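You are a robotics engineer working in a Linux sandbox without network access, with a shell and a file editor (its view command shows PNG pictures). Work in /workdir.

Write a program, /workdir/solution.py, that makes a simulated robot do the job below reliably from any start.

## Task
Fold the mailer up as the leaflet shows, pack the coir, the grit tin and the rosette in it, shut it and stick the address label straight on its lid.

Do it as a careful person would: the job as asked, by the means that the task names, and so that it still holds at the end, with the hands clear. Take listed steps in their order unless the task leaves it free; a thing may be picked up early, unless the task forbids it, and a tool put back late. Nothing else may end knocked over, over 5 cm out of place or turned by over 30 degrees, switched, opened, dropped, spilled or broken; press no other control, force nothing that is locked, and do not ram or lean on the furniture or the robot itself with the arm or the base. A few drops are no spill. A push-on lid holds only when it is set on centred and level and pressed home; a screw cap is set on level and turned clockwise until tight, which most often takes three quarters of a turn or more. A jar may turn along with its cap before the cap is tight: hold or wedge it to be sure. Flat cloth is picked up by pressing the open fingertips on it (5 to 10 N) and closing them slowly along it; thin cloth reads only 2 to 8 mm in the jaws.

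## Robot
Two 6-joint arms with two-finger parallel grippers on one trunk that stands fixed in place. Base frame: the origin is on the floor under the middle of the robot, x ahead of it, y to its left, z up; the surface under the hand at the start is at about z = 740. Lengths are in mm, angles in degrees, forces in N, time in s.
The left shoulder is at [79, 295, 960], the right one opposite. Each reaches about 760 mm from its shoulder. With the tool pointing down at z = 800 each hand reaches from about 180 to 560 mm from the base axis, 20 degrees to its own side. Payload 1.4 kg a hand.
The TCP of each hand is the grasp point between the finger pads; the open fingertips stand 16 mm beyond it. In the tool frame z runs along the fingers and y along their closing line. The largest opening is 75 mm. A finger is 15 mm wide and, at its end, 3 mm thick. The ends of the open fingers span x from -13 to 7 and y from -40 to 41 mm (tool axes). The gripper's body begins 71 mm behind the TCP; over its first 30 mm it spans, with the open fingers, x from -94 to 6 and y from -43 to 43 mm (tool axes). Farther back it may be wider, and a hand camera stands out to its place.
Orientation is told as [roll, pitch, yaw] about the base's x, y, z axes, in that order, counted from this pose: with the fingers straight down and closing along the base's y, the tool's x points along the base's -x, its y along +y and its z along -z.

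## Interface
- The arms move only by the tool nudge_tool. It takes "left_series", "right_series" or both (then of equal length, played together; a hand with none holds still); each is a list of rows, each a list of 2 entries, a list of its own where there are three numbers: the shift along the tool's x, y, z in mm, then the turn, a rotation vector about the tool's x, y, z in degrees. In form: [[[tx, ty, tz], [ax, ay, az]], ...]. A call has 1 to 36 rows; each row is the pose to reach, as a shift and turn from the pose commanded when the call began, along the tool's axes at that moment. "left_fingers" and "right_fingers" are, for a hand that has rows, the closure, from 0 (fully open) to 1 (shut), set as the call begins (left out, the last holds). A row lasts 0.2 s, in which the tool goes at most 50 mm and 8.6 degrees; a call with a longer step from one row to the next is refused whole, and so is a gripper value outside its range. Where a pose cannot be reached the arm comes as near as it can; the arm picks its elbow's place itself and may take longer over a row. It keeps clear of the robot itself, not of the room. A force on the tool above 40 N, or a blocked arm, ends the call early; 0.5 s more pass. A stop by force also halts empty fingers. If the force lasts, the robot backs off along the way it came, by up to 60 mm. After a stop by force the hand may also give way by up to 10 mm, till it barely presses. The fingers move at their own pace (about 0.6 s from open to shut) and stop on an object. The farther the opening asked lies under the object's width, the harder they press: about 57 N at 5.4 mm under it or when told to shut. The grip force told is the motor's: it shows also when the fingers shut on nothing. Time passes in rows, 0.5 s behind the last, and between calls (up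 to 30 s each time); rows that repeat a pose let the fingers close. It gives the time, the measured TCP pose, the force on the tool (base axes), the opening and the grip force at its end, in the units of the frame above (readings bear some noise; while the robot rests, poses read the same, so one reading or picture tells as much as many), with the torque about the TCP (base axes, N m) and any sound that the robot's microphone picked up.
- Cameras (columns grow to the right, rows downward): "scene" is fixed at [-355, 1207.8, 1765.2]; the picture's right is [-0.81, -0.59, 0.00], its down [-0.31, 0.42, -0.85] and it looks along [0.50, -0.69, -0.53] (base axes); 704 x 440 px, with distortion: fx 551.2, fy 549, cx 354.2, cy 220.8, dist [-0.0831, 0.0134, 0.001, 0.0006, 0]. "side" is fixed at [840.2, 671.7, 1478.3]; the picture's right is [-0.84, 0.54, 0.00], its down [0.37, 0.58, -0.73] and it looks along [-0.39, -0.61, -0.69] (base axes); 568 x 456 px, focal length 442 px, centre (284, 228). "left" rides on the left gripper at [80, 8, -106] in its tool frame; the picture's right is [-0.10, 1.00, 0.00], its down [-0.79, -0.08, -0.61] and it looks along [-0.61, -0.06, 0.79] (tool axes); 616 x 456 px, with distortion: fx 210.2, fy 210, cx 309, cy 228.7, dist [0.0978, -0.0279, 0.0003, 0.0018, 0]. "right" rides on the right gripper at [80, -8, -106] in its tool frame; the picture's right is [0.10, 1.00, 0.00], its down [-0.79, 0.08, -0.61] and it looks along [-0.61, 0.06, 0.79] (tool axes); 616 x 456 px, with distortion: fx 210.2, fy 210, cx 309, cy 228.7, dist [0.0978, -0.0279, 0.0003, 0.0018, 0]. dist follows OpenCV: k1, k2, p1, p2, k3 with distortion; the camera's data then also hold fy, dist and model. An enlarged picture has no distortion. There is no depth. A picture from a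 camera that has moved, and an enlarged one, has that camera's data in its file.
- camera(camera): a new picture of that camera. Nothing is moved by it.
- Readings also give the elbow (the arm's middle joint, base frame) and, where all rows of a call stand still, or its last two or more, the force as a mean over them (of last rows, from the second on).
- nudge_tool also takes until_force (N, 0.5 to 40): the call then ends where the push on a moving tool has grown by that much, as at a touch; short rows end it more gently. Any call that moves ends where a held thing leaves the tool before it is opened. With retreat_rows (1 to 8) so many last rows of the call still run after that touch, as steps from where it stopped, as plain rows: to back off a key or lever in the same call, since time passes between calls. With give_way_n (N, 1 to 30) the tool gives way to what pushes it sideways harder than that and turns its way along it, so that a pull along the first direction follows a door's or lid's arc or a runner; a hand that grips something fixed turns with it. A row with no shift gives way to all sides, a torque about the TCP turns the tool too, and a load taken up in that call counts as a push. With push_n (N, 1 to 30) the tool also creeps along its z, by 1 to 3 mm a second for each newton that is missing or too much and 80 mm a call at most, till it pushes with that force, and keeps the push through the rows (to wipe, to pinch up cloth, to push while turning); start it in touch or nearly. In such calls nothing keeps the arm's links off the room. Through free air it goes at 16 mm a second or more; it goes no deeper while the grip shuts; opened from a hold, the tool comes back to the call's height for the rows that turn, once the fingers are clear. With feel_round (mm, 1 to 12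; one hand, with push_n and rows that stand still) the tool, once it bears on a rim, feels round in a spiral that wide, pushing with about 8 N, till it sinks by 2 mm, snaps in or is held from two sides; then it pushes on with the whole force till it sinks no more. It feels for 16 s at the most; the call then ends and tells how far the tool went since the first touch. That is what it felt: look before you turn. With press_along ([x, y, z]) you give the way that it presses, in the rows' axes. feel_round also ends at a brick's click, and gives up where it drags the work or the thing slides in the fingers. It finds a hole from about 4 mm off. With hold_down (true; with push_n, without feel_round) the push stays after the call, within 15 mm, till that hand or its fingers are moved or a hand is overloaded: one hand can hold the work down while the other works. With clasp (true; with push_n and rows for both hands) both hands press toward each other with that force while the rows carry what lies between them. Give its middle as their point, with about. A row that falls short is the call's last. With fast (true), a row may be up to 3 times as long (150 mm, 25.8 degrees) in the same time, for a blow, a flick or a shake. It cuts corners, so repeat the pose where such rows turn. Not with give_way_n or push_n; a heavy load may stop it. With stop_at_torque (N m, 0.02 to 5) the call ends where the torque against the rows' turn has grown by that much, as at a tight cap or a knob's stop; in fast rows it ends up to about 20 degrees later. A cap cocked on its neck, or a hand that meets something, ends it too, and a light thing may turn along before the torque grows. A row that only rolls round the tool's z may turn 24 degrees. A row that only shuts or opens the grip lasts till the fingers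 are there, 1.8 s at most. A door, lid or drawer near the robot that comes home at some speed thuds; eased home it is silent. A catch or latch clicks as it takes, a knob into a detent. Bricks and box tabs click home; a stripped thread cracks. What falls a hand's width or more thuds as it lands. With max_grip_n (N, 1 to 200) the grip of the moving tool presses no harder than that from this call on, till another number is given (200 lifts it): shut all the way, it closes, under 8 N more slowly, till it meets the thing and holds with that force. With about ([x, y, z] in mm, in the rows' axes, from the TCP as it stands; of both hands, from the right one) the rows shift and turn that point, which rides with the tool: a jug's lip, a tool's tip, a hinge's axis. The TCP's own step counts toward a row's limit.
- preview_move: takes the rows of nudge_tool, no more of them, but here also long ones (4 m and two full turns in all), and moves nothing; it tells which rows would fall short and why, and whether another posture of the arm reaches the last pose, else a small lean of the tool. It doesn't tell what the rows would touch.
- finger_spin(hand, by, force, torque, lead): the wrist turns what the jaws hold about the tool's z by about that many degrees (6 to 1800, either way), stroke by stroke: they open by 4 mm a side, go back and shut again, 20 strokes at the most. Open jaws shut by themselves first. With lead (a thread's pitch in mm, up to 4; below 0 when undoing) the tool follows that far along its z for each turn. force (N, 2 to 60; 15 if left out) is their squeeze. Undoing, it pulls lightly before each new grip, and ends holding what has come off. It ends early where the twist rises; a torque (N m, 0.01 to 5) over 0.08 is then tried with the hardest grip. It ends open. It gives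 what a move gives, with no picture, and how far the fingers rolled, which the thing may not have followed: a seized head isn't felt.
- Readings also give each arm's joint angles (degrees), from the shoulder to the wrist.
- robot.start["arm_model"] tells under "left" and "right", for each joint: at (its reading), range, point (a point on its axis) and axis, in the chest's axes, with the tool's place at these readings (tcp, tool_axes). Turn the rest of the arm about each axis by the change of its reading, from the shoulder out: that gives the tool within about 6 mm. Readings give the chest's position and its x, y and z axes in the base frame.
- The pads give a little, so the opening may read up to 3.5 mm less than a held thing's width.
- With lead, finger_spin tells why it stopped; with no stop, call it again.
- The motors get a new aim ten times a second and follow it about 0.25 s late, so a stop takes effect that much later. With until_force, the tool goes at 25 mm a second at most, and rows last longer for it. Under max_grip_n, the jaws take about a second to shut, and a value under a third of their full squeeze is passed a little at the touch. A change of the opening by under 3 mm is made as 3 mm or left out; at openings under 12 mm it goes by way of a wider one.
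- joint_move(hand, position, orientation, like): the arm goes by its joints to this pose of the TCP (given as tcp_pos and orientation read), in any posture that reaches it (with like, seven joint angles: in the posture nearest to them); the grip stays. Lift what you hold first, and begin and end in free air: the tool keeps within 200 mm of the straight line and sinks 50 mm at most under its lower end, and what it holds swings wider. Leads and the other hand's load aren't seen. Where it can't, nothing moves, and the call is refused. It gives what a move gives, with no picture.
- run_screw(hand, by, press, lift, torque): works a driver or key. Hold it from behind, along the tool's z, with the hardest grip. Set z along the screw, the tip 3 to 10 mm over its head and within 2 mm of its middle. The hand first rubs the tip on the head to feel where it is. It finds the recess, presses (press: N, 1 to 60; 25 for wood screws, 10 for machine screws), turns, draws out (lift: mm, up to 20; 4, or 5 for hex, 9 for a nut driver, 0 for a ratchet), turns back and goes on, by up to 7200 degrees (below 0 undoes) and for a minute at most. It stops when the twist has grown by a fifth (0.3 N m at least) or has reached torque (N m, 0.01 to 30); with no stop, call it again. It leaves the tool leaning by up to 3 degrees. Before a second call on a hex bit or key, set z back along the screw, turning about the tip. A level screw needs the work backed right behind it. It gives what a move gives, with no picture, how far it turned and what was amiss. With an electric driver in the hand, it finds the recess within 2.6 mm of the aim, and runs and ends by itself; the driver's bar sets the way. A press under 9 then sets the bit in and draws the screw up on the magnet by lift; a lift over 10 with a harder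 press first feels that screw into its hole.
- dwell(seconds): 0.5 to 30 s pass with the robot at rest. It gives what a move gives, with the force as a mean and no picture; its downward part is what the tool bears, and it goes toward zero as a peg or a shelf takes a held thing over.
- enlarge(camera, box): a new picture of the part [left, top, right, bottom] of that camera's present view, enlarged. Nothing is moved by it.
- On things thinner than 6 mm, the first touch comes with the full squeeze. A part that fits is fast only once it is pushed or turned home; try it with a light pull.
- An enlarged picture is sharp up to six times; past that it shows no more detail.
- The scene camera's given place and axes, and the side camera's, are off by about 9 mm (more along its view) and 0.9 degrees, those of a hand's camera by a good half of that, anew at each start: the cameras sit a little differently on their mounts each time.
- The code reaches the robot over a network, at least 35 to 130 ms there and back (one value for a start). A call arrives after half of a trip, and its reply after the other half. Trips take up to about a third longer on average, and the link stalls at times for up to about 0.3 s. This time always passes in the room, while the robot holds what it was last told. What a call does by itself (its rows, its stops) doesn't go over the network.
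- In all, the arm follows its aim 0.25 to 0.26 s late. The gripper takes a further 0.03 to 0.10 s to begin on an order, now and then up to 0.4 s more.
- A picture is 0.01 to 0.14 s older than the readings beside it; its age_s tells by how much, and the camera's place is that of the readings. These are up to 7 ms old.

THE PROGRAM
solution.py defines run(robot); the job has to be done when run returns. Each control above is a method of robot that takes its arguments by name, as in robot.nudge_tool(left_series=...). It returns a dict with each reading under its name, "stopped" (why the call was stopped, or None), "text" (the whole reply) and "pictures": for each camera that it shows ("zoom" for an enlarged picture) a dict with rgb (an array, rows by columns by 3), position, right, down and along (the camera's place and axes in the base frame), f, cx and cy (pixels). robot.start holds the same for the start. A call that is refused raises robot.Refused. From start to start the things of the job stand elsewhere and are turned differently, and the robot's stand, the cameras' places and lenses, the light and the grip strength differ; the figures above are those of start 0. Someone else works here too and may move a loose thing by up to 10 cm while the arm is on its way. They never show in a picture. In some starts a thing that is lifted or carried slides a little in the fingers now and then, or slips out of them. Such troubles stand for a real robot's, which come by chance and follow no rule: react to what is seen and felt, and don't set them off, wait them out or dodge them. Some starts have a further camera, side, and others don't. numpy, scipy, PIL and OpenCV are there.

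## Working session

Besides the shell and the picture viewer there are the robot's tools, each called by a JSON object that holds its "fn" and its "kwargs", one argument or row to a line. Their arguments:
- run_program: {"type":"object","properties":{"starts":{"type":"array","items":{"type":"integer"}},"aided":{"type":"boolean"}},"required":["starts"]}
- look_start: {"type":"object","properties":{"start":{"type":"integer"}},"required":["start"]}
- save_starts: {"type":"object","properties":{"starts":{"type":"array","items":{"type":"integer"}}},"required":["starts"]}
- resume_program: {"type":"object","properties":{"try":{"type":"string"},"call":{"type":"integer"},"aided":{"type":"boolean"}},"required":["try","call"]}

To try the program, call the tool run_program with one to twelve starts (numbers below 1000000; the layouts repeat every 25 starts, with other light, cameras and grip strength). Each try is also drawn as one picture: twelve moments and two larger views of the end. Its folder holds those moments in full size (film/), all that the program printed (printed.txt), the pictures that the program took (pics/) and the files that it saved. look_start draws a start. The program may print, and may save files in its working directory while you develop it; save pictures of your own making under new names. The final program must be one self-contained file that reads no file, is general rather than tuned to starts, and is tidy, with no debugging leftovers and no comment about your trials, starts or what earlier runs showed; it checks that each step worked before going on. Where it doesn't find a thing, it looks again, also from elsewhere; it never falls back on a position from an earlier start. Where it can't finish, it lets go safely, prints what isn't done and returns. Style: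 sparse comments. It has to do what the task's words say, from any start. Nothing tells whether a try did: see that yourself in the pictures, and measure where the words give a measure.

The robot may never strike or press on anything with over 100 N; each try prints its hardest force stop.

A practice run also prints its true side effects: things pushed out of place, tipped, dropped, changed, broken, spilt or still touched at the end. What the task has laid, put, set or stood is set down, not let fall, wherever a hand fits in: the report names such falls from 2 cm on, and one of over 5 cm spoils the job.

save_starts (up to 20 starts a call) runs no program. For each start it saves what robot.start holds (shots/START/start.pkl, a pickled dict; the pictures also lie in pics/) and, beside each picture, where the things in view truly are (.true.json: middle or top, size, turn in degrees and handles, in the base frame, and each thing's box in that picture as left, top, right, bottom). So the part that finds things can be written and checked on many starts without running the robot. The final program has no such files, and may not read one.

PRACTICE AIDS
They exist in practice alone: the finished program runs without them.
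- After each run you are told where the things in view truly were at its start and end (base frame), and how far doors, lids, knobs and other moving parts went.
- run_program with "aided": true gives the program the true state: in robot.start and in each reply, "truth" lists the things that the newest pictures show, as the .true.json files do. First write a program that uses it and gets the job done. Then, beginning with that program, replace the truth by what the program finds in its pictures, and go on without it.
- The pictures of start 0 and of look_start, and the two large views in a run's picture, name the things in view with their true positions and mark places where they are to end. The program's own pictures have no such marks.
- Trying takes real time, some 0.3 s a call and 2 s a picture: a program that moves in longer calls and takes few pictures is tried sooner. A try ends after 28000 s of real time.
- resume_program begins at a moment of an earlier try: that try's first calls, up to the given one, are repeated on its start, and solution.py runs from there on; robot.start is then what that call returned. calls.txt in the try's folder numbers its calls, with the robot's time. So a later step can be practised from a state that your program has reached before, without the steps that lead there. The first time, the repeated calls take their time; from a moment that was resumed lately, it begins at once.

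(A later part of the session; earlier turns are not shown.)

```bash
cd /workdir && cat bot.py eye.py
```

```text
from see import *
import re
JOINTS=[0,1,3,4,5,6]
def lean(ahead=0,out=0):
    "Direction from fingertip to wrist for a lean away from the robot and outward."
    return unit([np.tan(np.radians(ahead)),np.tan(np.radians(out)),1])
def slant(rise,around): return vec(cd(rise)*sd(around),cd(rise)*cd(around),sd(rise))
def heading(c):
    "The camera's side of the hand: 0 is outward, -90 is toward the robot."
    return vec(sd(c),cd(c),0)
class Frame:
    "A place on the table. Each hand sees it mirrored: a runs away from the robot and b outward."
    def __init__(s,x,y,yaw):
        s.o=vec(x,y,TABLE); s.yaw=yaw; s.R=rv((0,0,yaw))
    def axes(s,h): return s.R*(1,SG[h],1)
    def __call__(s,h,tip,up=UP,cam=-90,at=TIP,pad=None):
        A=s.axes(h); T=axes(-A@up,A@(heading(cam) if np.isscalar(cam) else vec(*cam))); p=s.o+A@vec(*tip)-T@at
        if pad is not None: p=p-T[:,1]*np.sign(T[:,1]@A@vec(*pad))*norm(pad)
        return p,T
    def local(s,h,X): return s.axes(h).T@(X-s.o)
    def moved(s,a=0,b=0,turn=0): return Frame(*(s.o+s.R@(a,b,0))[:2],s.yaw+turn)
def reading(r,h):
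    T=Rotation.from_euler('xyz',r[h+'_orientation'],degrees=True).as_matrix()@DOWN
    return vec(*r[h+'_tcp_pos']),T,vec(*r[h+'_joint angles'])[JOINTS]
class Shot:
    "A hand's picture, with the camera's place in the tool's axes."
    def __init__(s,h,picture,r):
        s.h=h; s.cam=Cam(picture); p,T,s.q=reading(r,h); s.mount=T.T@(s.cam.o-p),T.T@s.cam.R
    def place(s,err):
        p,T=true_pose(s.h,s.q,err)
        return p+T@(s.mount[0]+err[12:15]),T@rv(err[15:])@s.mount[1]
    def view(s,err):
        s.cam.o,s.cam.R=s.place(err[s.h])
        return s.cam
def calibrate(sights,tips,blank):
    "Both arms' errors and the blank's place, from where each picture shows the blank and the fingertips."
    def unpack(z): return {L:z[:18]*SPREAD,R:z[18:36]*SPREAD},Mailer(blank.o+(*z[36:38]*30,0),rv(UP*z[38]*5)@blank.R)
    def misfit(z):
        err,box=unpack(z); out=[]
        for shot,o,Q in sights:
            o1,Q1=shot.place(err[shot.h]); d=np.r_[(box.o+box.R@(o+160*Q[:,2])-o1-160*Q1[:,2])/.9,np.degrees(cv2.Rodrigues(box.R@Q@Q1.T)[0][:,0])/.22]
            out+=list(d/np.sqrt(1+norm(d)/4))
        for shot,rays,points in tips:
            e=err[shot.h]; d=(points-shot.mount[0]-e[12:15])@rv(e[15:])@shot.mount[1]; d=(d[:,:2]/d[:,2:]-rays).ravel()*300
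            out+=list(d/np.sqrt(1+norm(d)/4))
        return np.r_[out,z]
    best=least_squares(misfit,np.zeros(39),method='lm',ftol=1e-4)
    return *unpack(best.x),norm(best.fun[:6*len(sights)].reshape(-1,6),1)
def sight(shot,box):
    return shot,box.R.T@(shot.cam.o-box.o),box.R.T@shot.cam.R
def tip_sight(shot,width):
    points=vec((6.2,-2-width/2,16),(6.2,2+width/2,16)) if width>10 else vec((5.9,0,16))
    cam=shot.cam; found=fingertips(cam,cam.px((points-shot.mount[0])@shot.mount[1]@cam.R.T+cam.o))
    return [] if found is None else [(shot,(cam.ray(found)@cam.R)[:,:2],points)]
class Failed(Exception):
    "A step did not work."
def need(fine,trouble):
    if not fine: raise Failed(trouble)
def lifted(pose,z): return pose[0]+UP*z,pose[1]
def drawn(pose,back): return pose[0]-pose[1][:,2]*back,pose[1]
def turned(pose,pivot,turn): return pivot+rv(turn)@(pose[0]-pivot),rv(turn)@pose[1]
def carried(pose,M,T): return T.o+T.R@M.R.T@(pose[0]-M.o),T.R@M.R.T@pose[1]
def block(*spans): return np.stack(np.meshgrid(*[np.linspace(a,b,int(b-a)//22+2) for a,b in spans]),-1).reshape(-1,3)
# The hand's fingers, body, camera and wrist, in the tool's axes.
HAND=np.concatenate([block((-26,7),(-8,8),(-10,16)),block((-55,7),(-22,22),(-52,-33)),block((-97,5),(-42,42),(-87,-58)),block((70,100),(-23,23),(-125,-95)),block((-110,-14),(-30,30),(-200,-140))])
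def off_trunk(p,T):
    P=HAND@T.T+p
    return (P[:,0]-np.minimum(162,155-.18*(P[:,2]-900))).min()
class Bot:
    "The two arms, commanded and read in true poses."
    def __init__(s,robot):
        s.robot=robot; s.last=robot.start; s.err={h:np.zeros(18) for h in SG}; s.cmd={}; s.pressed={}; s.stop=None; s.misfit=[]; s.seen={}; s.clicks=0; s.first=None; s.packed=set()
        s.sync(L,R)
    def call(s,name,**kw):
        r=getattr(s.robot,name)(**kw)
        if 'left_tcp_pos' in r: s.last=r
        s.clicks+=sum(line.count('click') for line in r['text'].split('\n') if line.startswith('heard'))
        return r
    def pose(s,h):
        p,T,q=reading(s.last,h); P,_,T0=fk(h,q); p1,T1=true_pose(h,q,s.err[h])
        return p+p1-P[6],T1@T0.T@T
    def tip(s,h,at=TIP):
        p,T=s.pose(h)
        return p+T@at
    def force(s,h): return vec(*s.last.get(h+'_mean force',s.last[h+'_wrist_force']))
    def width(s,h): return s.last[h+'_grip_width']
    def margin(s,h,*poses):
        "Roughly the degrees by which the poses keep off the joints' ends and the trunk."
        return min(min(ik(h,*pose)[1],off_trunk(*pose)/2+1) for pose in (read_pose(h,pose,s.err[h],1) for pose in poses))
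    def sync(s,*hands):
        for h in hands: s.cmd[h]=s.pose(h)
    def recalibrate(s,sights,tips,blank):
        s.err,blank,s.misfit=calibrate(sights,tips,blank); s.sync(L,R)
        return blank
    def level(s,h): s.cmd[h]=np.r_[s.cmd[h][0][:2],s.pose(h)[0][2]],s.cmd[h][1]
    def send(s,rows,jaws=None,along=None,**options):
        "Plays poses; tells whether all of them were played."
        for i in range(0,len(next(iter(rows.values()))),36):
            args=dict(options)
            for h in rows:
                p0,T0=read_pose(h,s.cmd[h],s.err[h]); poses=[read_pose(h,row,s.err[h]) for row in rows[h][i:i+36]]
                args[h+'_series']=[[(T0.T@(p-p0)).round(3).tolist(),logR(T0.T@T).round(3).tolist()] for p,T in poses]
                if jaws and h in jaws: args[h+'_fingers']=max(0,1-jaws[h]/75)
                if along is not None: args['press_along']=(s.cmd[h][1].T@unit(along)).round(4).tolist()
                s.cmd[h]=rows[h][i:i+36][-1]
            r=s.call('nudge_tool',**args); s.stop=r['stopped'] or ('out of reach' if 'out of reach' in r['text'] else None)
            if s.stop:
                s.sync(*rows); s.row=i+int((re.findall(r'row (\d+)',r['text']) or [1])[0])
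                return False
        return True
    def insist(s,ways,jaws=None,**options):
        "A move that goes on when card gives way between the fingers."
        for _ in range(3):
            if s.go(ways,jaws,**options) or 'left the tool' not in s.stop: break
    def go(s,ways,jaws=None,step=25,turn=6,rest=0,**options):
        "Moves the hands together through their lists of poses, and passes over those that are out of reach."
        ways={h:[s.cmd[h]]+(w if isinstance(w,list) else [w]) for h,w in ways.items()}; rows={h:[] for h in ways}; leg=[]
        for k in range(1,max(map(len,ways.values()))):
            legs={h:(w[min(k-1,len(w)-1)],w[min(k,len(w)-1)]) for h,w in ways.items()}
            n=1+int(max(max(norm(b[0]-a[0])/step,norm(logR(a[1].T@b[1]))/turn) for a,b in legs.values())); leg+=[k]*n
            for h,(a,b) in legs.items():
                d=logR(a[1].T@b[1]); rows[h]+=[(a[0]+(b[0]-a[0])*i/n,a[1]@rv(d*i/n)) for i in range(1,n+1)]
        if s.send({h:w+w[-1:]*rest for h,w in rows.items()},jaws,**options): return True
        k=leg[min(s.row,len(leg))-1]
        return s.stop=='out of reach' and k<leg[-1] and s.go({h:w[k+1:] or w[-1:] for h,w in ways.items()},jaws,step,turn,rest,**options)
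    def leave(s,h,way,**options):
        "A move that has to take a hand clear of the card."
        s.go({h:way},**options); end=way[-1] if isinstance(way,list) else way
        need(norm(s.pose(h)[0]-end[0])<40,'the '+h+' hand did not get clear')
    def travel(s,goals,jaws=None,step=35):
        "Nearly straight moves in free air on which the wrists turn as their joints do."
        def between(h,k):
            (p0,T0),(p1,T1)=s.cmd[h],goals[h]; P,_,T=fk(h,ik(h,p0,T0)[0]*(1-k)+ik(h,p1,T1)[0]*k); p=p0+(p1-p0)*k
            return p if s.margin(h,(p,T))>3 else P[6],T
        for _ in range(2):
            if s.go({h:[between(h,k) for k in (.25,.5,.75)]+[goals[h]] for h in goals},jaws,step,8,1): return s.settle(*goals,tries=1,tol=7)
            if s.stop!='out of reach' and 'left the tool' not in s.stop: break
        need(all(norm(s.cmd[h][0]-p)<15 for h,(p,T) in goals.items()),'a hand did not get through: '+s.stop)
    def reaches(s,h,pose):
        p0,T0=read_pose(h,s.cmd[h],s.err[h]); q0,q1=ik(h,p0,T0)[0],ik(h,*read_pose(h,pose,s.err[h]))[0]
        rows=[fk(h,q0+(q1-q0)*k) for k in (.25,.5,.75,1)]
        text=s.call('preview_move',**{h+'_series':[[(T0.T@(P[6]-p0)).tolist(),logR(T0.T@T).tolist()] for P,_,T in rows]})['text']
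        return 'row 4' not in text
    def shift(s,ways,jaws=None,**options):
        return s.send({h:[(s.cmd[h][0]+d,s.cmd[h][1]) for d in ds] for h,ds in ways.items()},jaws,**options)
    def jaws(s,h,width,rows=2,**options): return s.shift({h:[0*UP]*rows},{h:width},**options)
    def settle(s,*hands,tries=2,tol=1.2):
        "Takes out what a hand in free air stands off its command."
        goal=dict(s.cmd)
        for _ in range(tries):
            off={h:goal[h][0]-s.pose(h)[0] for h in hands}
            if max(map(norm,off.values()))<tol: break
            if not s.shift({h:[d*min(.8,12/(norm(d)+1e-9))]*2 for h,d in off.items()}): return
        s.cmd.update(goal)
    def turn(s,h,axis,angle,at,step=3,**options):
        p,T=s.cmd[h]; n=int(abs(angle)/step)+1
        return s.send({h:[turned((p,T),p+T@at,axis*angle*min(1,i/n)) for i in range(1,n+2)]},**options)
    def feel(s,h,force=8):
        "Lowers the hand till it stands on something."
        for rows in (5,3,3,3,3,3):
            z=s.tip(h)[2]; s.shift({h:[0*UP]*rows},push_n=force,along=-UP)
            if z-s.tip(h)[2]<1 or s.force(h)[2]>force+1: break
        s.level(h)
    def hold(s,h,force=22):
        s.feel(h); s.pressed[h]=0*UP; more=force-8
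        for _ in range(3):
            d=give(h,s.pose(h),-UP*more,TIP); n=int(norm(d)/8)+1; s.pressed[h]=s.pressed[h]+d
            s.shift({h:[d*min(1,i/n) for i in range(1,n+2)]}); more=force+2-s.force(h)[2]
            if more<5: break
    def unhold(s,h,away=50*UP):
        d=-s.pressed.pop(h,0*UP); s.shift({h:[d/2,d,d]+[d+away*i/3 for i in (1,2,3,3)]}); s.sync(h)
    @property
    def place(s): return Frame(*s.box.o[:2],np.degrees(np.arctan2(-s.box.R[0,1],s.box.R[1,1])))
    def expect(s,place=None,**angles):
        "Tells the model of the mailer what has been done to it."
        if place: s.box=Mailer(place.o,place.R,s.box.A)
        s.box.A.update({n.replace('_',' '):a for n,a in angles.items()})
    def shot(s,h):
        r=s.call('camera',camera=h)
        return Shot(h,r['pictures'][h],s.last)
def give(h,pose,force,at):
    "How far the command has to lead for a fingertip to push with this force."
    P,A,T=fk(h,ik(h,*pose)[0]); J=np.cross(A,(P[6]+T@at-P[:6])/1000).T
    return 1000*J@(J.T@force/STIFFNESS)
def lead(h,pose,force,at=EDGE): return pose[0]+give(h,pose,force,at),pose[1]
from bot import *
VIEWS=[((-20,120,130),(-10,10),-90),((30,130,110),(-5,20),0),((-40,130,110),(-35,10),-45),((20,120,120),(-25,15),-160),((70,130,130),(-4,5),-60),((-50,130,120),(-5,38),-90)]
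def parked(h): return vec(300,SG[h]*300,930),DOWN
def park(B,*hands,jaws=None):
    B.go({h:lifted(B.cmd[h],max(0,890-B.cmd[h][0][2])) for h in hands},step=35)
    B.travel({h:parked(h) for h in hands},jaws)
def seen(found): return found[2]>40 and found[1]>.27*found[2]
def fit_blank(cam,blank):
    "The blank as a badly known camera sees it."
    spread=about(blank,cam.o,8,3); best=fit(cam,blank,spread)
    for u,v in [(1,0),(-1,0),(0,1),(0,-1),(1,1),(-1,-1),(1,-1),(-1,1)]:
        if best[1]>max(30,.36*best[2]): break
        best=max(best,fit(cam,moved(blank,spread[:,3:]@(cam.R@(u,v,0))*1.2),spread),key=lambda f:f[1])
    return best
def find_blank(B):
    cams=[B.shot(h).view(B.err) for h in SG]+[Cam(B.call('camera',camera='scene')['pictures']['scene'])]
    found=[(fit(cam,guess,about(guess,cam.o,8,2)),guess) for cam in cams for guess in blank_guesses(cam)]
    best,guess=max(found,key=lambda f:f[0][1])
    print('blank',guess.o,best[1:])  #D
    return guess if seen(best) else None
def survey(B):
    "Finds the flat blank and learns from pictures of it how far the arms' readings are off."
    park(B,L,R,jaws={L:75,R:75}); tips=[t for h in SG for t in tip_sight(B.shot(h),B.width(h))]
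    for attempt in range(4):
        blank=find_blank(B)
        if blank is None:
            B.travel({h:(vec(260+40*attempt,SG[h]*(150+30*attempt),980),DOWN) for h in SG}); continue
        W=Frame(np.clip(blank.o[0],350,400),np.clip(blank.o[1],-30,50),0); sights=[]
        for i in range(len(VIEWS)):
            views={L:VIEWS[i],R:VIEWS[i-2]}
            B.travel({h:W(h,tip,lean(*up),cam) for h,(tip,up,cam) in views.items()},{L:0,R:0})
            for h in SG:
                shot=B.shot(h); tips+=tip_sight(shot,0); found=fit_blank(shot.view(B.err),blank)
                print(h,i,'%.0f/%d'%found[1:],end=' ')  #D
                if seen(found): sights.append(sight(shot,found[0]))
            if sights: blank=B.recalibrate(sights,tips,blank)
        good={h:sum(s.h==h and e<4 for (s,_,_),e in zip(sights,B.misfit)) for h in SG}
        print(good,B.misfit)  #D
        if min(good.values())>3 and sum(good.values())>=len(sights)-1: return blank
        B.err={h:np.zeros(18) for h in SG}; B.sync(L,R); park(B,L,R)
    raise Failed('the blank was not found')
def lookout(M,h):
    p,T=Frame(*M.o[:2],np.clip(M.yaw*SG[h],-8,16)*SG[h])(h,(-55,215,170),lean(-8,20))
    return p+(max(0,14-off_trunk(p,T)),0,0),T
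def search(cam,box,tilt,loose):
    "Tries places all around the one where the mailer was."
    guesses=[moved(box,np.r_[x,y,0,0,0,turn,np.zeros(len(NAMES)-1)]) for x in range(-110,111,22) for y in range(-110,111,22) for turn in (-20,-10,0,10,20) if x*x+y*y<125**2]
    rough=[fit(cam,guess,about(guess,guess.o,10,4)[:,[0,1,5]],(7,3.5)) for guess in guesses]
    return max((follow(cam,f[0],5,tilt,**loose) for f in sorted(rough,key=lambda f:.2*f[2]-f[1])[:4]),key=lambda f:f[1])
def look(B,h,shift=8,tilt=0,free=True,**loose):
    "Brings the model of the mailer up to date from a hand's picture; a free hand may look from elsewhere."
    if not tilt: B.expect(B.place)
    for attempt in range(3):
        cam=B.shot(h).view(B.err); box,share,_=follow(cam,B.box,shift,tilt,**loose)
        B.judge(h,cam,shift,tilt,loose,box,share)  #D
        if share<.3: box,share,_=max((box,share,_),search(cam,B.box,tilt,loose),key=lambda f:f[1])
        if share>=.27:
            B.box=box
            return B.place
        if not free: break
        B.go({h:lifted(B.cmd[h],max(0,900-B.cmd[h][0][2]))}); B.travel({h:lifted(lookout(B.place.moved(-25*attempt),h),25*attempt)})
    raise Failed('the mailer is not to be seen as it should be')
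def glance(B,h,shift,**loose):
    "A look from a hand that is at work, which leaves the model as it is if little is seen."
    cam=B.shot(h).view(B.err); box,share,_=follow(cam,B.box,shift,**loose)
    B.judge(h,cam,shift,0,loose,box,share)  #D
    if share>=.27: B.box=box
    return B.place
def approach(B,h,pose,jaws=None,**spread):
    "Goes to a pose by the mailer and looks from there, till the mailer is seen to stay put."
    for _ in range(4):
        goal=pose(B.place); B.travel({h:goal},None if jaws is None else {h:jaws}); M=look(B,h,**spread)
        if norm(pose(M)[0]-B.cmd[h][0])<25: return M
    raise Failed('the mailer does not stay put')
def review(B,h,jaws=None,**spread): return approach(B,h,lambda M:lookout(M,h),jaws,**spread)
ROOM=Frame(0,0,0)
FOOT={'coir':9,'grit tin':9,'rosette':9,'label':75}
def spy(cam,name,foot,near=None,within=135):
    "The thing's place in this picture, or None."
    found=[(misfit,v) for misfit,v in find(cam,name,TABLE+foot) if misfit<(4.5 if name=='rosette' else 2.4)]
    if near is not None: found=[(misfit+norm(v[:2]-near.o[:2])/80,v) for misfit,v in found if norm(v[:2]-near.o[:2])<within]
    return Frame(*min(found,key=lambda f:f[0])[1]) if found else None
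def scout(B,h,*names):
    "Looks over a hand's side of the table, from one place after another, till the things are found."
    missing=list(names)
    for x,y,pitch in ((390,390,20),(280,390,-8),(440,300,10),(370,490,25),(330,380,0),(430,260,25),(270,270,-8),(460,420,30),(260,480,-8)):
        B.travel({h:ROOM(h,(x,y,195),lean(-pitch,0))},{h:0}); cam=B.shot(h).view(B.err)
        for name in list(missing):
            place=spy(cam,name,FOOT[name],B.seen.get(name),300)
            B.judge_thing(name,place,cam)  #D
            if place: B.seen[name]=place; missing.remove(name)
        if not missing: return
    raise Failed('not found: '+', '.join(missing))
def close_in(B,h,name,pose,jaws):
    "Goes to a pose by a thing and looks from there, till the thing is seen to stay put."
    for _ in range(5):
        was=B.seen[name]; B.travel({h:pose(was)},{h:jaws}); cam=B.shot(h).view(B.err); place=spy(cam,name,FOOT[name],was)
        B.judge_thing(name,place,cam)  #D
        if place is None: B.go({h:lifted(B.cmd[h],max(0,900-B.cmd[h][0][2]))}); scout(B,h,name); continue
        B.seen[name]=place
        if norm(place.o-was.o)<25: return place
    raise Failed('the '+name+' does not stay put')
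def obstacles(B):
    "The feeder, the board and the goods as blocks: each one's place, half length, half width and height."
    row=B.seen['rosette'].o-B.seen['coir'].o; board=Frame(*B.seen['grit tin'].o[:2],np.degrees(np.arctan2(row[1],row[0])))
    return [(B.seen['label'].moved(38),(60,59,77)),(board,(130,50,9)),(board,(110,32,42))]
```

```bash
cd /workdir && for s in 57 74; do echo "#### $s"; W=260 ./sg 179_start$s fold_flaps | grep -B14 -m1 FAILED; done; echo; grep -n "FAILED" runs/179_start{57,74,52,62,59}/log.txt | cut -c1-200
```

```text
#### 57
429 fold_tuck:437 trav R 95 78 271 F -10 3 -5 w56.3 !! right ..(row 1: joint 4 at its end ; short by 9.0 mm and 0.0 degrees)
430 fold_tuck:437 go R 115 66 228 F 3 11 10 w56.7 front=91 back=91 lid=-29 y=17 yaw=3
431 fold_tuck:437 jaws R 84 47 217 F 1 5 6 w0 lid=-12
432 fold_tuck:439 jaws R 83 47 217 F -4 2 0 w30.1 lid=-15
433 fold_tuck:439 leav R 102 79 269 F -12 2 -6 w30.1 !! right ..(row 3: joint 4 at its end ; short by 6.0 mm and 0.0 degrees)
434 approach:72 trav R -86 224 187 F 5 0 1 w30.1 y=14 yaw=-0
435 approach:72 trav R -76 223 180 F -6 1 -1 w30.1
436 fold_tuck:439 LOOK R q0.47 err 2 0 r0.8 t0 lid=-14/-15? tuck=-1/-1? Rinn=92/100
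437 approach:72 trav R -73 222 178 F -4 0 0 w56
438 approach:72 trav R -63 219 173 F -6 1 -1 w56
439 fold_tuck:436 LOOK R q0.50 err 0 2 r1.2 t0 lid=-15/-15? tuck=-0/-1? Rinn=92/100
440 fold_tuck:437 trav R 89 93 249 F -10 2 -6 w56 !! right ..(row 11: joint 4 at its end ; short by 18.0 mm and 7.0 degrees)
441 fold_tuck:437 trav R 93 84 258 F 9 -3 0 w56 !! right ..(row 3: joint 4 at its end ; short by 5.0 mm and 2.0 degrees)
442 fold_tuck:437 trav R 92 82 262 F -1 0 -4 w56 !! right ..(row 1: joint 4 at its end ; short by 16.0 mm and 5.0 degrees)
FAILED fold_flaps a hand did not get through: out of reach
#### 74
445 turn_wing:402 trav L 73 187 159 F 9 1 -1 w44.5 !! left h..(row 1: joint 4 at its end ; short by 4.0 mm and 3.0 degrees)
446 turn_wing:402 go L 68 139 130 F 4 1 -1 w44.5
447 turn_wing:402 jaws L 76 138 130 F 1 0 0 w2 Lwin=7
448 turn_wing:403 go L 31 120 131 F -6 0 0 w2 Lwin=55 y=16
449 turn_wing:404 jaws L 30 120 131 F -1 0 0 w30 Lwin=48
450 turn_wing:404 leav L 1 141 170 F 5 -2 0 w30
451 approach:72 trav L -46 218 175 F -7 -1 -1 w0 lid=-8
452 turn_wing:405 LOOK L q0.53 err 3 3 r-0.4 t0 lid=-9/-8 Lwin=47/48
453 squeeze_wing:412 trav L 30 202 159 F -10 -4 -1 w60.1 !! left h..(row 11: joint 4 at its end ; short by 3.0 mm and 3.0 degrees)
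454 squeeze_wing:412 trav L 40 198 158 F -9 -4 -1 w60.1 !! left h..(row 2: joint 4 at its end ; short by 12.0 mm and 7.0 degrees)
455 squeeze_wing:412 trav L 44 196 156 F -7 -3 1 w60.1 !! left h..(row 1: joint 4 at its end ; short by 5.0 mm and 3.0 degrees)
456 squeeze_wing:412 trav L 46 195 154 F -8 -4 0 w60.1 !! left h..(row 1: joint 4 at its end ; short by 10.0 mm and 6.0 degrees)
457 squeeze_wing:412 trav L 53 194 153 F -8 -3 -1 w60.1 !! left h..(row 1: joint 4 at its end ; short by 6.0 mm and 3.0 degrees)
458 squeeze_wing:412 trav L 54 192 152 F 1 0 2 w60.1 !! left h..(row 1: joint 4 at its end ; short by 6.0 mm and 3.0 degrees)
FAILED fold_flaps a hand did not get through: out of reach

runs/179_start57/log.txt:452:FAILED fold_flaps a hand did not get through: out of reach
runs/179_start57/log.txt:551:FAILED shut_box the lid does not stay shut
runs/179_start74/log.txt:466:FAILED fold_flaps a hand did not get through: out of reach
runs/179_start74/log.txt:492:FAILED fold_flaps a hand did not get through: out of reach
runs/179_start52/log.txt:535:FAILED peel a hand did not get through: stopped in row 14 (right hand): the arm was blocked; the commanded pose is now the measured one
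runs/179_start52/log.txt:627:FAILED press the label is not seen straight on the lid
runs/179_start52/log.txt:667:FAILED press the label is not seen straight on the lid
runs/179_start62/log.txt:595:FAILED peel the label does not stay put
runs/179_start62/log.txt:624:FAILED peel a hand did not get through: stopped in row 3 (right hand): the arm was blocked; the commanded pose is now the measured one
```

```bash
cd /workdir && for s in 52 62; do echo "#### $s"; W=200 ./sg 179_start$s turn_box | head -75; done
```

```text
#### 52
== turn_box /503 t=900
45 [410. 130. 740.] 4 -8.969540286221513
504 drag:32 trav L 2 69 159 F -9 4 -2 w0 R -4 77 163 F -8 2 -1 w0
505 drag:32 LOOK L q0.53 err -2 3 r-0.1 t0 Rtop=85/78 Rinn=92/102
506 drag:34 go L -5 76 86 F -1 -1 3 w0 R -6 71 90 F 0 1 4 w0
507 drag:35 feel L -5 77 72 F -1 0 4 w0
508 drag:35 feel L -6 76 71 F 0 1 10 w0
509 drag:35 feel R -7 72 74 F 0 0 3 w0
510 drag:35 feel R -7 72 70 F 2 1 9 w0
511 drag:40 shif L -6 80 69 F 1 -4 18 w0 R -8 50 71 F -7 11 8 w0 x=417 y=91
512 drag:40 shif L -5 82 69 F 4 -6 17 w0 R -8 50 71 F -3 6 9 w0 x=414 y=113
513 drag:40 shif L -5 82 69 F 2 -10 15 w0 R -7 53 72 F 6 -3 7 w0 y=117
514 drag:42 shif L -2 99 118 F 1 0 -2 w0 R -1 68 134 F 2 -2 -3 w0 x=411 y=134
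515 drag:43 trav L -59 215 173 F 6 2 0 w0 R -56 223 174 F 0 0 -2 w0
516 drag:43 LOOK L q0.57 err 1 3 r0.4 t0 Rtop=84/78
45 [411.5 136.8 740. ] 3.7364783822520122 -28.096210984615627
== peel /516 t=921
517 park:5 go L -59 215 173 F 6 1 0 w0 R -56 223 175 F 0 -1 -2 w0
518 park:6 trav L -103 174 178 F 6 -1 1 w0 R -139 425 185 F 5 0 1 w0
519 park:6 trav L -104 173 177 F 2 1 2 w0 R -141 427 179 F 0 -1 2 w0
520 close_in:97 trav R -117 475 168 F 6 0 2 w36
521 SPY label err [-0.1 -2.3] r0.5 [353.0, -352.0, 815.0] 0
45
526 peel:490 trav R -139 530 136 F 9 -7 2 w36 lab 0 2 75 r-2 t0 [814.0, 816.0] !! the right forearm leant on something, up to 27 N !! row 14 (right hand): the arm was blocked
FAILED peel a hand did not get through: row 14 (right hand): the arm was blocked
  ALL front 89 | back 91 | lid 91 | tuck 88 | left front ear 90 | left back ear 90 | left wing 89 | left outer 90 | left top 89 | left inner 90 | right front ear 90 | right back ear 90 | right wing 89
529 release:534 go L -101 173 196 F 0 1 -3 w0 !! the right forearm leant on something, up to 14 N
530 release:532 jaws R -140 529 137 F 2 -3 2 w63.9
531 release:534 go R -160 527 161 F 19 -16 5 w63.9 !! the right forearm leant on something, up to 39 N !! hardest press of base, trunk or arm so far: 32 N !! row 4 (right hand): the arm was blocked (f
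532 approach:72 trav R -55 212 170 F -6 3 -2 w0 !! the right forearm leant on something, up to 20 N !! hardest press of base, trunk or arm so far: 32 N
533 take_stock:539 LOOK R q0.49 err 1 1 r0.6 t0 back=92/91? lid=89/91? tuck=87/88? Lwin=90/89 Rwin=91/89 Rtop=84/78 Rinn=92/102
534 approach:72 trav L -61 217 170 F 1 1 2 w0 !! hardest press of base, trunk or arm so far: 32 N
535 take_stock:539 LOOK L q0.58 err 0 1 r0.1 t0 back=91/91? lid=90/91? tuck=90/88? Lwin=91/89 Rwin=92/89 Rtop=84/78 Rinn=92/102
== turn_box /535 t=942
45 [410.6 135.1 740. ] 3.4430725072879564 -28.822981965422663
== peel /535 t=942
536 park:5 go L -61 217 170 F 0 0 2 w0 R -55 212 170 F -4 2 0 w0 !! hardest press of base, trunk or arm so far: 32 N
537 park:6 trav L -103 171 174 F 5 0 1 w0 R -135 425 174 F 5 1 1 w0 !! hardest press of base, trunk or arm so far: 32 N
538 close_in:97 trav R -114 472 165 F 4 0 1 w36 !! hardest press of base, trunk or arm so far: 32 N
539 SPY label err [-0.2 -2.6] r0.3 [353.0, -352.0, 815.0] 0
45
544 peel:490 trav R -123 530 131 F 0 -1 3 w36 !! hardest press of base, trunk or arm so far: 32 N
545 peel:490 trav R -123 528 87 F 1 -4 2 w36 !! hardest press of base, trunk or arm so far: 32 N
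546 peel:490 sett R -122 531 86 F 0 -4 3 w36 !! hardest press of base, trunk or arm so far: 32 N
547 peel:490 sett R -122 530 86 F 0 2 -2 w36 !! hardest press of base, trunk or arm so far: 32 N
548 peel:490 go R -103 513 76 F -1 0 1 w36 !! hardest press of base, trunk or arm so far: 32 N
549 peel:490 sett R -102 513 76 F -2 4 -4 w36 !! hardest press of base, trunk or arm so far: 32 N
550 peel:491 go R -102 513 78 F -1 4 -4 w13.9 lab 0 2 76 r-2 t0 [814.0, 818.0] !! hardest press of base, trunk or arm so far: 32 N
551 peel:491 jaws R -102 513 81 F -1 4 -1 w0 lab 0 2 81 r-2 t0 [814.0, 827.0] !! hardest press of base, trunk or arm so far: 32 N
552 peel:493 go R -102 514 83 F 0 3 -6 w0 lab 1 2 82 r-2 t3 [814.0, 830.0] !! hardest press of base, trunk or arm so far: 32 N
553 peel:493 go R -102 512 92 F -1 3 -4 w0 lab 0 3 86 r-1 t16 [814.0, 838.0] !! hardest press of base, trunk or arm so far: 32 N
554 peel:495 go R -100 515 100 F 1 -1 1 w0 lab 1 2 91 r0 t18 [815.0, 846.0] !! hardest press of base, trunk or arm so far: 32 N
555 peel:495 go R -101 514 108 F 1 1 -4 w0 lab -2 3 94 r0 t25 [815.0, 854.0] !! hardest press of base, trunk or arm so far: 32 N
556 peel:496 go R -99 515 157 F 0 2 -4 w0 lab -5 0 137 r3 t38 [845.0, 909.0] !! hardest press of base, trunk or arm so far: 32 N
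== stick /556 t=968
557 approach:72 trav L -61 217 171 F -5 -3 0 w0 !! hardest press of base, trunk or arm so far: 32 N
558 stick:506 LOOK L q0.58 err 1 3 r0.4 t0 
559 bring:507 trav R -22 40 151 F -1 3 4 w0 !! hardest press of base, trunk or arm so far: 32 N
560 bring:507 go R -21 39 133 F -2 2 4 w0 !! hardest press of base, trunk or arm so far: 32 N
561 bring:507 sett R -20 37 137 F -2 2 0 w0 !! hardest press of base, trunk or arm so far: 32 N
562 bring:507 sett R -20 37 137 F -1 2 2 w0 !! hardest press of base, trunk or arm so far: 32 N
563 stick:508 trav L 50 108 175 F -9 1 -3 w0 lab 0 1 123 r6 t37 [832.0, 893.0] !! hardest press of base, trunk or arm so far: 32 N
slip costs [np.float64(1.0076396216145749), np.float64(0.9249043809502928)]
slip [-3.5 -3.6  0.4]
565 stick:515 go R -17 34 131 F -2 2 4 w0 lab 2 3 117 r6 t38 [827.0, 887.0] !! hardest press of base, trunk or arm so far: 32 N
566 stick:515 sett R -17 34 126 F -2 1 5 w0 lab 1 3 112 r6 t38 [821.0, 883.0] !! hardest press of base, trunk or arm so far: 32 N
567 stick:515 sett R -18 33 127 F 2 1 -4 w0 lab 1 4 112 r6 t38 [821.0, 883.0] !! hardest press of base, trunk or arm so far: 32 N
568 stick:515 go R -23 31 90 F 0 2 -2 w0 lab 4 4 85 r-0 t14 [811.0, 839.0] !! hardest press of base, trunk or arm so far: 32 N
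569 stick:516 trav L 29 5 119 F 8 -3 1 w0 !! hardest press of base, trunk or arm so far: 32 N
570 dab:503 go L 29 5 81 F 0 0 2 w0 !! hardest press of base, trunk or arm so far: 32 N
571 dab:503 feel L 27 4 74 F 0 1 12 w0 lab 4 4 85 r1 t28 [810.0, 840.0] !! hardest press of base, trunk or arm so far: 32 N
572 dab:503 feel L 27 4 74 F -4 2 14 w0 lab 4 4 85 r1 t28 [810.0, 839.0] !! hardest press of base, trunk or arm so far: 32 N
573 dab:503 shif L 30 4 93 F 1 -2 -5 w0 lab 5 4 85 r-0 t13 [812.0, 838.0] !! hardest press of base, trunk or arm so far: 32 N
574 dab:503 go L 32 -30 84 F -1 2 2 w0 lab 5 4 85 r-0 t14 [812.0, 838.0] !! hardest press of base, trunk or arm so far: 32 N
575 dab:503 feel L 30 -30 74 F 0 0 10 w0 lab 5 4 85 r-1 t27 [810.0, 840.0] !! hardest press of base, trunk or arm so far: 32 N
#### 62
== turn_box /543 t=938
0 [410.   0. 740.] 28 -5.400000000000002
544 drag:32 trav L 6 72 159 F -7 3 -2 w0 R -1 76 164 F -8 3 -2 w0
545 drag:32 LOOK L q0.48 err -1 -1 r-0.4 t0 Rtop=86/76 Rinn=92/104
546 drag:34 go L 1 74 85 F 2 0 2 w0 R -4 77 89 F -1 0 2 w0
547 drag:35 feel L 1 74 71 F 0 0 4 w0
548 drag:35 feel L 0 74 70 F 0 1 9 w0
549 drag:35 feel R -5 78 73 F 0 0 3 w0
550 drag:35 feel R -6 77 70 F 3 0 9 w0
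551 drag:35 feel R -5 77 70 F 2 2 12 w0
552 drag:40 shif L -13 67 71 F 7 -2 4 w0 R -1 78 71 F -11 1 8 w0 y=8 yaw=11
553 drag:40 shif L -21 64 70 F 8 -2 7 w0 R 3 78 71 F -13 0 9 w0 yaw=14
554 drag:42 shif L -27 68 134 F 1 -1 -2 w0 R 20 79 129 F 1 -1 -3 w0 x=419 yaw=16
555 drag:43 trav L -68 213 174 F 4 -1 1 w0 R -98 214 175 F 6 2 0 w0
556 drag:43 trav L -67 214 172 F -5 1 -3 w0 R -99 210 173 F 2 1 2 w0
557 drag:43 LOOK L q0.53 err 0 1 r-0.5 t0 Rtop=86/75
0 [418.2   6.9 740. ] 15.620311028879694 -6.290767438394749
== peel /557 t=960
558 park:5 go L -67 214 172 F -4 0 -1 w0 R -99 209 172 F 1 1 2 w0
559 park:6 trav L -37 314 177 F -5 1 -1 w0 R -198 259 177 F 5 1 0 w0
560 close_in:97 trav R -100 308 168 F -6 -3 0 w35.9
561 SPY label err [-1.9 -1.2] r-0.1 [405.0, -332.0, 815.0] 0
562 close_in:97 trav R -126 354 167 F 5 3 1 w35.9
563 SPY label None
564 close_in:99 go R -126 354 167 F 5 2 0 w35.9
565 scout:87 trav R -137 371 197 F 3 2 0 w0
566 SPY label err [-1.2 -2.1] r-0.8 [405.0, -332.0, 815.0] 0
567 close_in:97 trav R -127 356 169 F -7 -2 -1 w35.9
568 SPY label None
569 close_in:99 go R -127 355 169 F -6 -2 -1 w35.9
570 scout:87 trav R -136 371 198 F 5 3 2 w0
571 SPY label err [-1.2 -2.8] r-0.9 [405.0, -332.0, 815.0] 0
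572 close_in:97 trav R -126 356 169 F -6 -3 -2 w35.9
573 SPY label None
574 close_in:99 go R -126 356 169 F -4 -2 -1 w35.9
575 scout:87 trav R -137 372 197 F 6 4 2 w0
576 SPY label err [-0.6 -1.7] r-0.5 [405.0, -332.0, 815.0] 0
577 close_in:97 trav R -125 354 169 F -6 -2 -2 w35.9
578 SPY label None
579 close_in:99 go R -126 354 169 F -5 -2 -1 w35.9
580 scout:87 trav R -137 372 199 F 5 3 2 w0
581 SPY label err [-0.7 -2.4] r-0.8 [405.0, -332.0, 815.0] 0
FAILED peel the label does not stay put
  ALL front 89 | back 91 | lid 90 | tuck 89 | left front ear 90 | left back ear 90 | left wing 89 | left outer 90 | left top 85 | left inner 95 | right front ear 90 | right back ear 90 | right wing 89
584 release:534 go L -35 313 194 F 1 1 -2 w0
585 release:534 go R -135 372 231 F -1 0 -2 w0
586 approach:72 trav R -90 206 171 F -6 -2 -1 w0
587 take_stock:539 LOOK R q0.50 err -1 0 r-0.1 t0 back=94/91? lid=85/90 tuck=89/89 Lwin=91/89? Rbe=74/90 Rwin=89/89 Rtop=85/75 Rinn=92/104
588 approach:72 trav L -59 221 170 F 5 -2 3 w0
589 take_stock:539 LOOK L q0.54 err 0 -1 r-0.6 t0 back=92/91? lid=88/90? tuck=87/89? Lwin=92/89 Rwin=90/89 Rtop=85/75
== turn_box /589 t=999
0 [419.3   5.9 740. ] 15.560910496755413 -6.4489693968105755
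== peel /589 t=999
590 park:5 go L -59 220 170 F 4 -1 1 w0 R -90 206 171 F 0 0 1 w0
591 park:6 trav L -33 316 178 F -5 1 -2 w0 R -203 258 175 F 4 1 0 w0
592 close_in:97 trav R -136 352 166 F -6 -3 -1 w35.9
593 close_in:97 trav R -129 354 165 F -6 -1 -1 w35.9
594 SPY label None
595 close_in:99 go R -129 354 165 F -5 -3 -1 w35.9
596 scout:87 trav R -138 372 193 F 4 2 2 w0
597 SPY label err [-0.8 -2.5] r-0.7 [405.0, -332.0, 815.0] 0
598 close_in:97 trav R -126 357 166 F -1 -1 0 w35.9
599 SPY label None
600 close_in:99 go R -126 357 167 F 2 1 1 w35.9
601 scout:87 trav R -139 372 194 F 6 3 2 w0
602 SPY label err [-0.7 -2.5] r-1.0 [405.0, -332.0, 815.0] 0
603 close_in:97 trav R -125 355 166 F -4 -1 0 w35.9
604 SPY label err [-1.9  1.4] r-0.1 [405.0, -332.0, 815.0] 0
0
609 peel:490 trav R -105 375 145 F -1 -11 0 w35.9 lab 0 -2 74 r-1 t0 [814.0, 816.0] !! the right forearm leant on something, up to 30 N !! row 17 (right hand): the arm was blocked
610 peel:490 trav R -106 373 143 F -3 -5 -1 w35.9 !! the right forearm leant on something, up to 30 N !! row 3 (right hand): the arm was blocked
FAILED peel a hand did not get through: row 3 (right hand): the arm was blocked
  ALL front 89 | back 91 | lid 90 | tuck 89 | left front ear 90 | left back ear 90 | left wing 89 | left outer 90 | left top 85 | left inner 95 | right front ear 90 | right back ear 90 | right wing 89
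613 release:534 go L -32 316 195 F 0 0 -2 w0
614 release:532 jaws R -106 372 143 F -1 -5 0 w64
```

```bash
cd /workdir && ls runs/179_start52 runs/179_start52/film; W=220 ./sg 179_start52 stick | sed 's/!! hardest.*//' | sed -n 18,70p; tail -30 runs/179_start52/printed.txt
```

```text
runs/179_start52:
calls.txt
film
film.png
log.txt
looks
pics
printed.txt
solution.py
z1l.png
z1r.png
z2l.png
z2r.png
z3l.png
z3r.png

runs/179_start52/film:
00_0s.png
01_38s.png
02_77s.png
03_131s.png
04_190s.png
05_271s.png
06_376s.png
07_520s.png
08_691s.png
09_856s.png
10_1004s.png
11_1116s.png
572 dab:503 feel L 27 4 74 F -4 2 14 w0 lab 4 4 85 r1 t28 [810.0, 839.0] 
573 dab:503 shif L 30 4 93 F 1 -2 -5 w0 lab 5 4 85 r-0 t13 [812.0, 838.0] 
574 dab:503 go L 32 -30 84 F -1 2 2 w0 lab 5 4 85 r-0 t14 [812.0, 838.0] 
575 dab:503 feel L 30 -30 74 F 0 0 10 w0 lab 5 4 85 r-1 t27 [810.0, 840.0] 
576 dab:503 feel L 30 -31 74 F 1 0 15 w0 lab 5 4 85 r-1 t27 [810.0, 839.0] 
577 dab:503 shif L 34 -31 93 F 1 0 -4 w0 lab 5 4 84 r-0 t13 [811.0, 837.0] 
578 stick:516 go L 3 -28 83 F 6 -1 3 w0 lab 5 4 86 r-2 t27 [810.0, 841.0] 
579 stick:516 hold L 5 -29 80 F 2 0 8 w0 lab 5 4 84 r-1 t26 [810.0, 838.0] 
580 stick:516 hold L 5 -29 80 F -2 2 10 w0 lab 4 4 84 r-1 t26 [810.0, 838.0] 
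581 stick:516 hold L 5 -28 78 F 2 -1 18 w0 lab 4 4 84 r-1 t26 [810.0, 837.0] 
582 stick:517 jaws R -21 31 95 F 0 1 2 w12.1 lab 3 4 87 r1 t14 [810.0, 844.0] 
583 stick:517 go R -51 63 86 F 0 -2 -6 w12.1 lab -27 -24 79 r5 t5 [809.0, 828.0] 
584 stick:517 unho L 6 -30 102 F 0 1 -3 w0 
585 stick:517 go R -47 72 144 F 1 -3 -4 w12.1 lab -38 -34 111 r15 t47 [809.0, 893.0] 
586 stick:517 trav R -50 211 170 F -8 1 -1 w12.1 lab -39 -220 119 r98 t96 [793.0, 925.0] 
== press /586 t=1018
587 press:519 trav L 1 1 122 F 6 -4 -1 w0 lab -43 -215 118 r77 t89 [792.0, 925.0] 
588 dab:503 go L -2 3 84 F -1 0 3 w0 lab -42 -204 120 r61 t76 [795.0, 925.0] 
589 dab:503 feel L -3 3 71 F 0 0 11 w0 lab -45 -228 120 r105 t104 [795.0, 925.0] 
590 dab:503 feel L -3 2 72 F -3 2 15 w0 lab -46 -228 120 r100 t104 [795.0, 925.0] 
591 dab:503 shif L -1 1 94 F 1 0 -3 w0 lab -43 -211 119 r69 t84 [792.0, 926.0] 
592 dab:503 go L 34 37 84 F -1 1 3 w0 lab -42 -206 120 r62 t78 [794.0, 925.0] 
593 dab:503 feel L 31 38 72 F 1 0 11 w0 lab -45 -228 120 r105 t104 [795.0, 925.0] 
594 dab:503 feel L 32 38 73 F 1 0 16 w0 lab -44 -225 120 r100 t101 [794.0, 925.0] 
595 dab:503 shif L 34 36 95 F 3 0 -3 w0 lab -42 -208 119 r68 t81 [793.0, 926.0] 
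596 dab:503 go L 1 38 83 F 0 0 2 w0 lab -42 -208 119 r62 t80 [793.0, 926.0] 
597 dab:503 feel L -1 39 71 F 1 1 11 w0 lab -45 -226 120 r96 t102 [794.0, 926.0] 
598 dab:503 feel L -1 39 72 F 1 1 15 w0 lab -44 -222 119 r95 t97 [792.0, 926.0] 
599 dab:503 shif L 2 37 94 F 1 1 -3 w0 lab -43 -206 120 r68 t78 [794.0, 925.0] 
600 dab:503 go L -33 35 83 F 2 1 2 w0 lab -43 -212 119 r73 t85 [792.0, 926.0] 
601 dab:503 feel L -34 36 70 F 1 1 9 w0 lab -45 -224 119 r88 t99 [793.0, 926.0] 
602 dab:503 feel L -33 36 71 F 2 1 16 w0 lab -44 -218 119 r80 t92 [792.0, 926.0] 
603 dab:503 shif L -32 34 94 F 1 0 -4 w0 lab -42 -205 120 r60 t77 [794.0, 925.0] 
604 dab:503 go L -30 -30 82 F 0 0 2 w0 lab -45 -227 120 r97 t102 [794.0, 925.0] 
605 dab:503 feel L -33 -29 70 F 0 1 11 w0 lab -43 -209 119 r70 t81 [793.0, 926.0] 
606 dab:503 feel L -32 -29 71 F 0 0 15 w0 lab -43 -205 120 r68 t78 [794.0, 925.0] 
607 dab:503 shif L -29 -31 93 F 1 -1 -3 w0 lab -43 -212 119 r81 t86 [792.0, 926.0] 
608 dab:503 go L -30 5 84 F -1 0 2 w0 lab -45 -227 120 r100 t103 [794.0, 925.0] 
609 dab:503 feel L -32 5 70 F 0 0 10 w0 lab -42 -207 120 r62 t79 [793.0, 926.0] 
610 dab:503 feel L -31 5 70 F -2 2 15 w0 lab -41 -205 120 r58 t77 [794.0, 925.0] 
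611 dab:503 shif L -29 4 94 F 1 0 -3 w0 lab -43 -216 118 r77 t90 [791.0, 926.0] 
612 press:520 go L -26 0 129 F 0 0 -3 w0 lab -42 -209 119 r66 t82 [792.0, 926.0] 
613 approach:72 trav L -54 220 172 F -4 -1 -1 w0 
614 press:520 LOOK L q0.59 err 1 1 r0.4 t0 Rtop=84/78 Rinn=92/102
label None
FAILED press the label is not seen straight on the lid
  ALL front 89 | back 91 | lid 91 | tuck 88 | left front ear 90 | left back ear 90 | left wing 89 | left outer 90 | left top 89 | left inner 90 | right front ear 90 | right back ear 90 | right wing 89 | right outer 90 | 
618 release:534 go L -55 225 205 F 0 0 -4 w0 
619 release:532 jaws R -51 212 170 F 3 -1 1 w40 
620 release:534 go R -52 218 203 F -2 0 -3 w40 
621 approach:72 trav R -57 218 172 F 1 2 3 w0 
622 take_stock:539 LOOK R q0.48 err -1 2 r0.9 t0 back=92/91? lid=88/91? tuck=87/88? Lwin=91/89? Rwin=93/89 Rinn=92/102
623 approach:72 trav L -64 216 172 F 4 3 2 w0 
```

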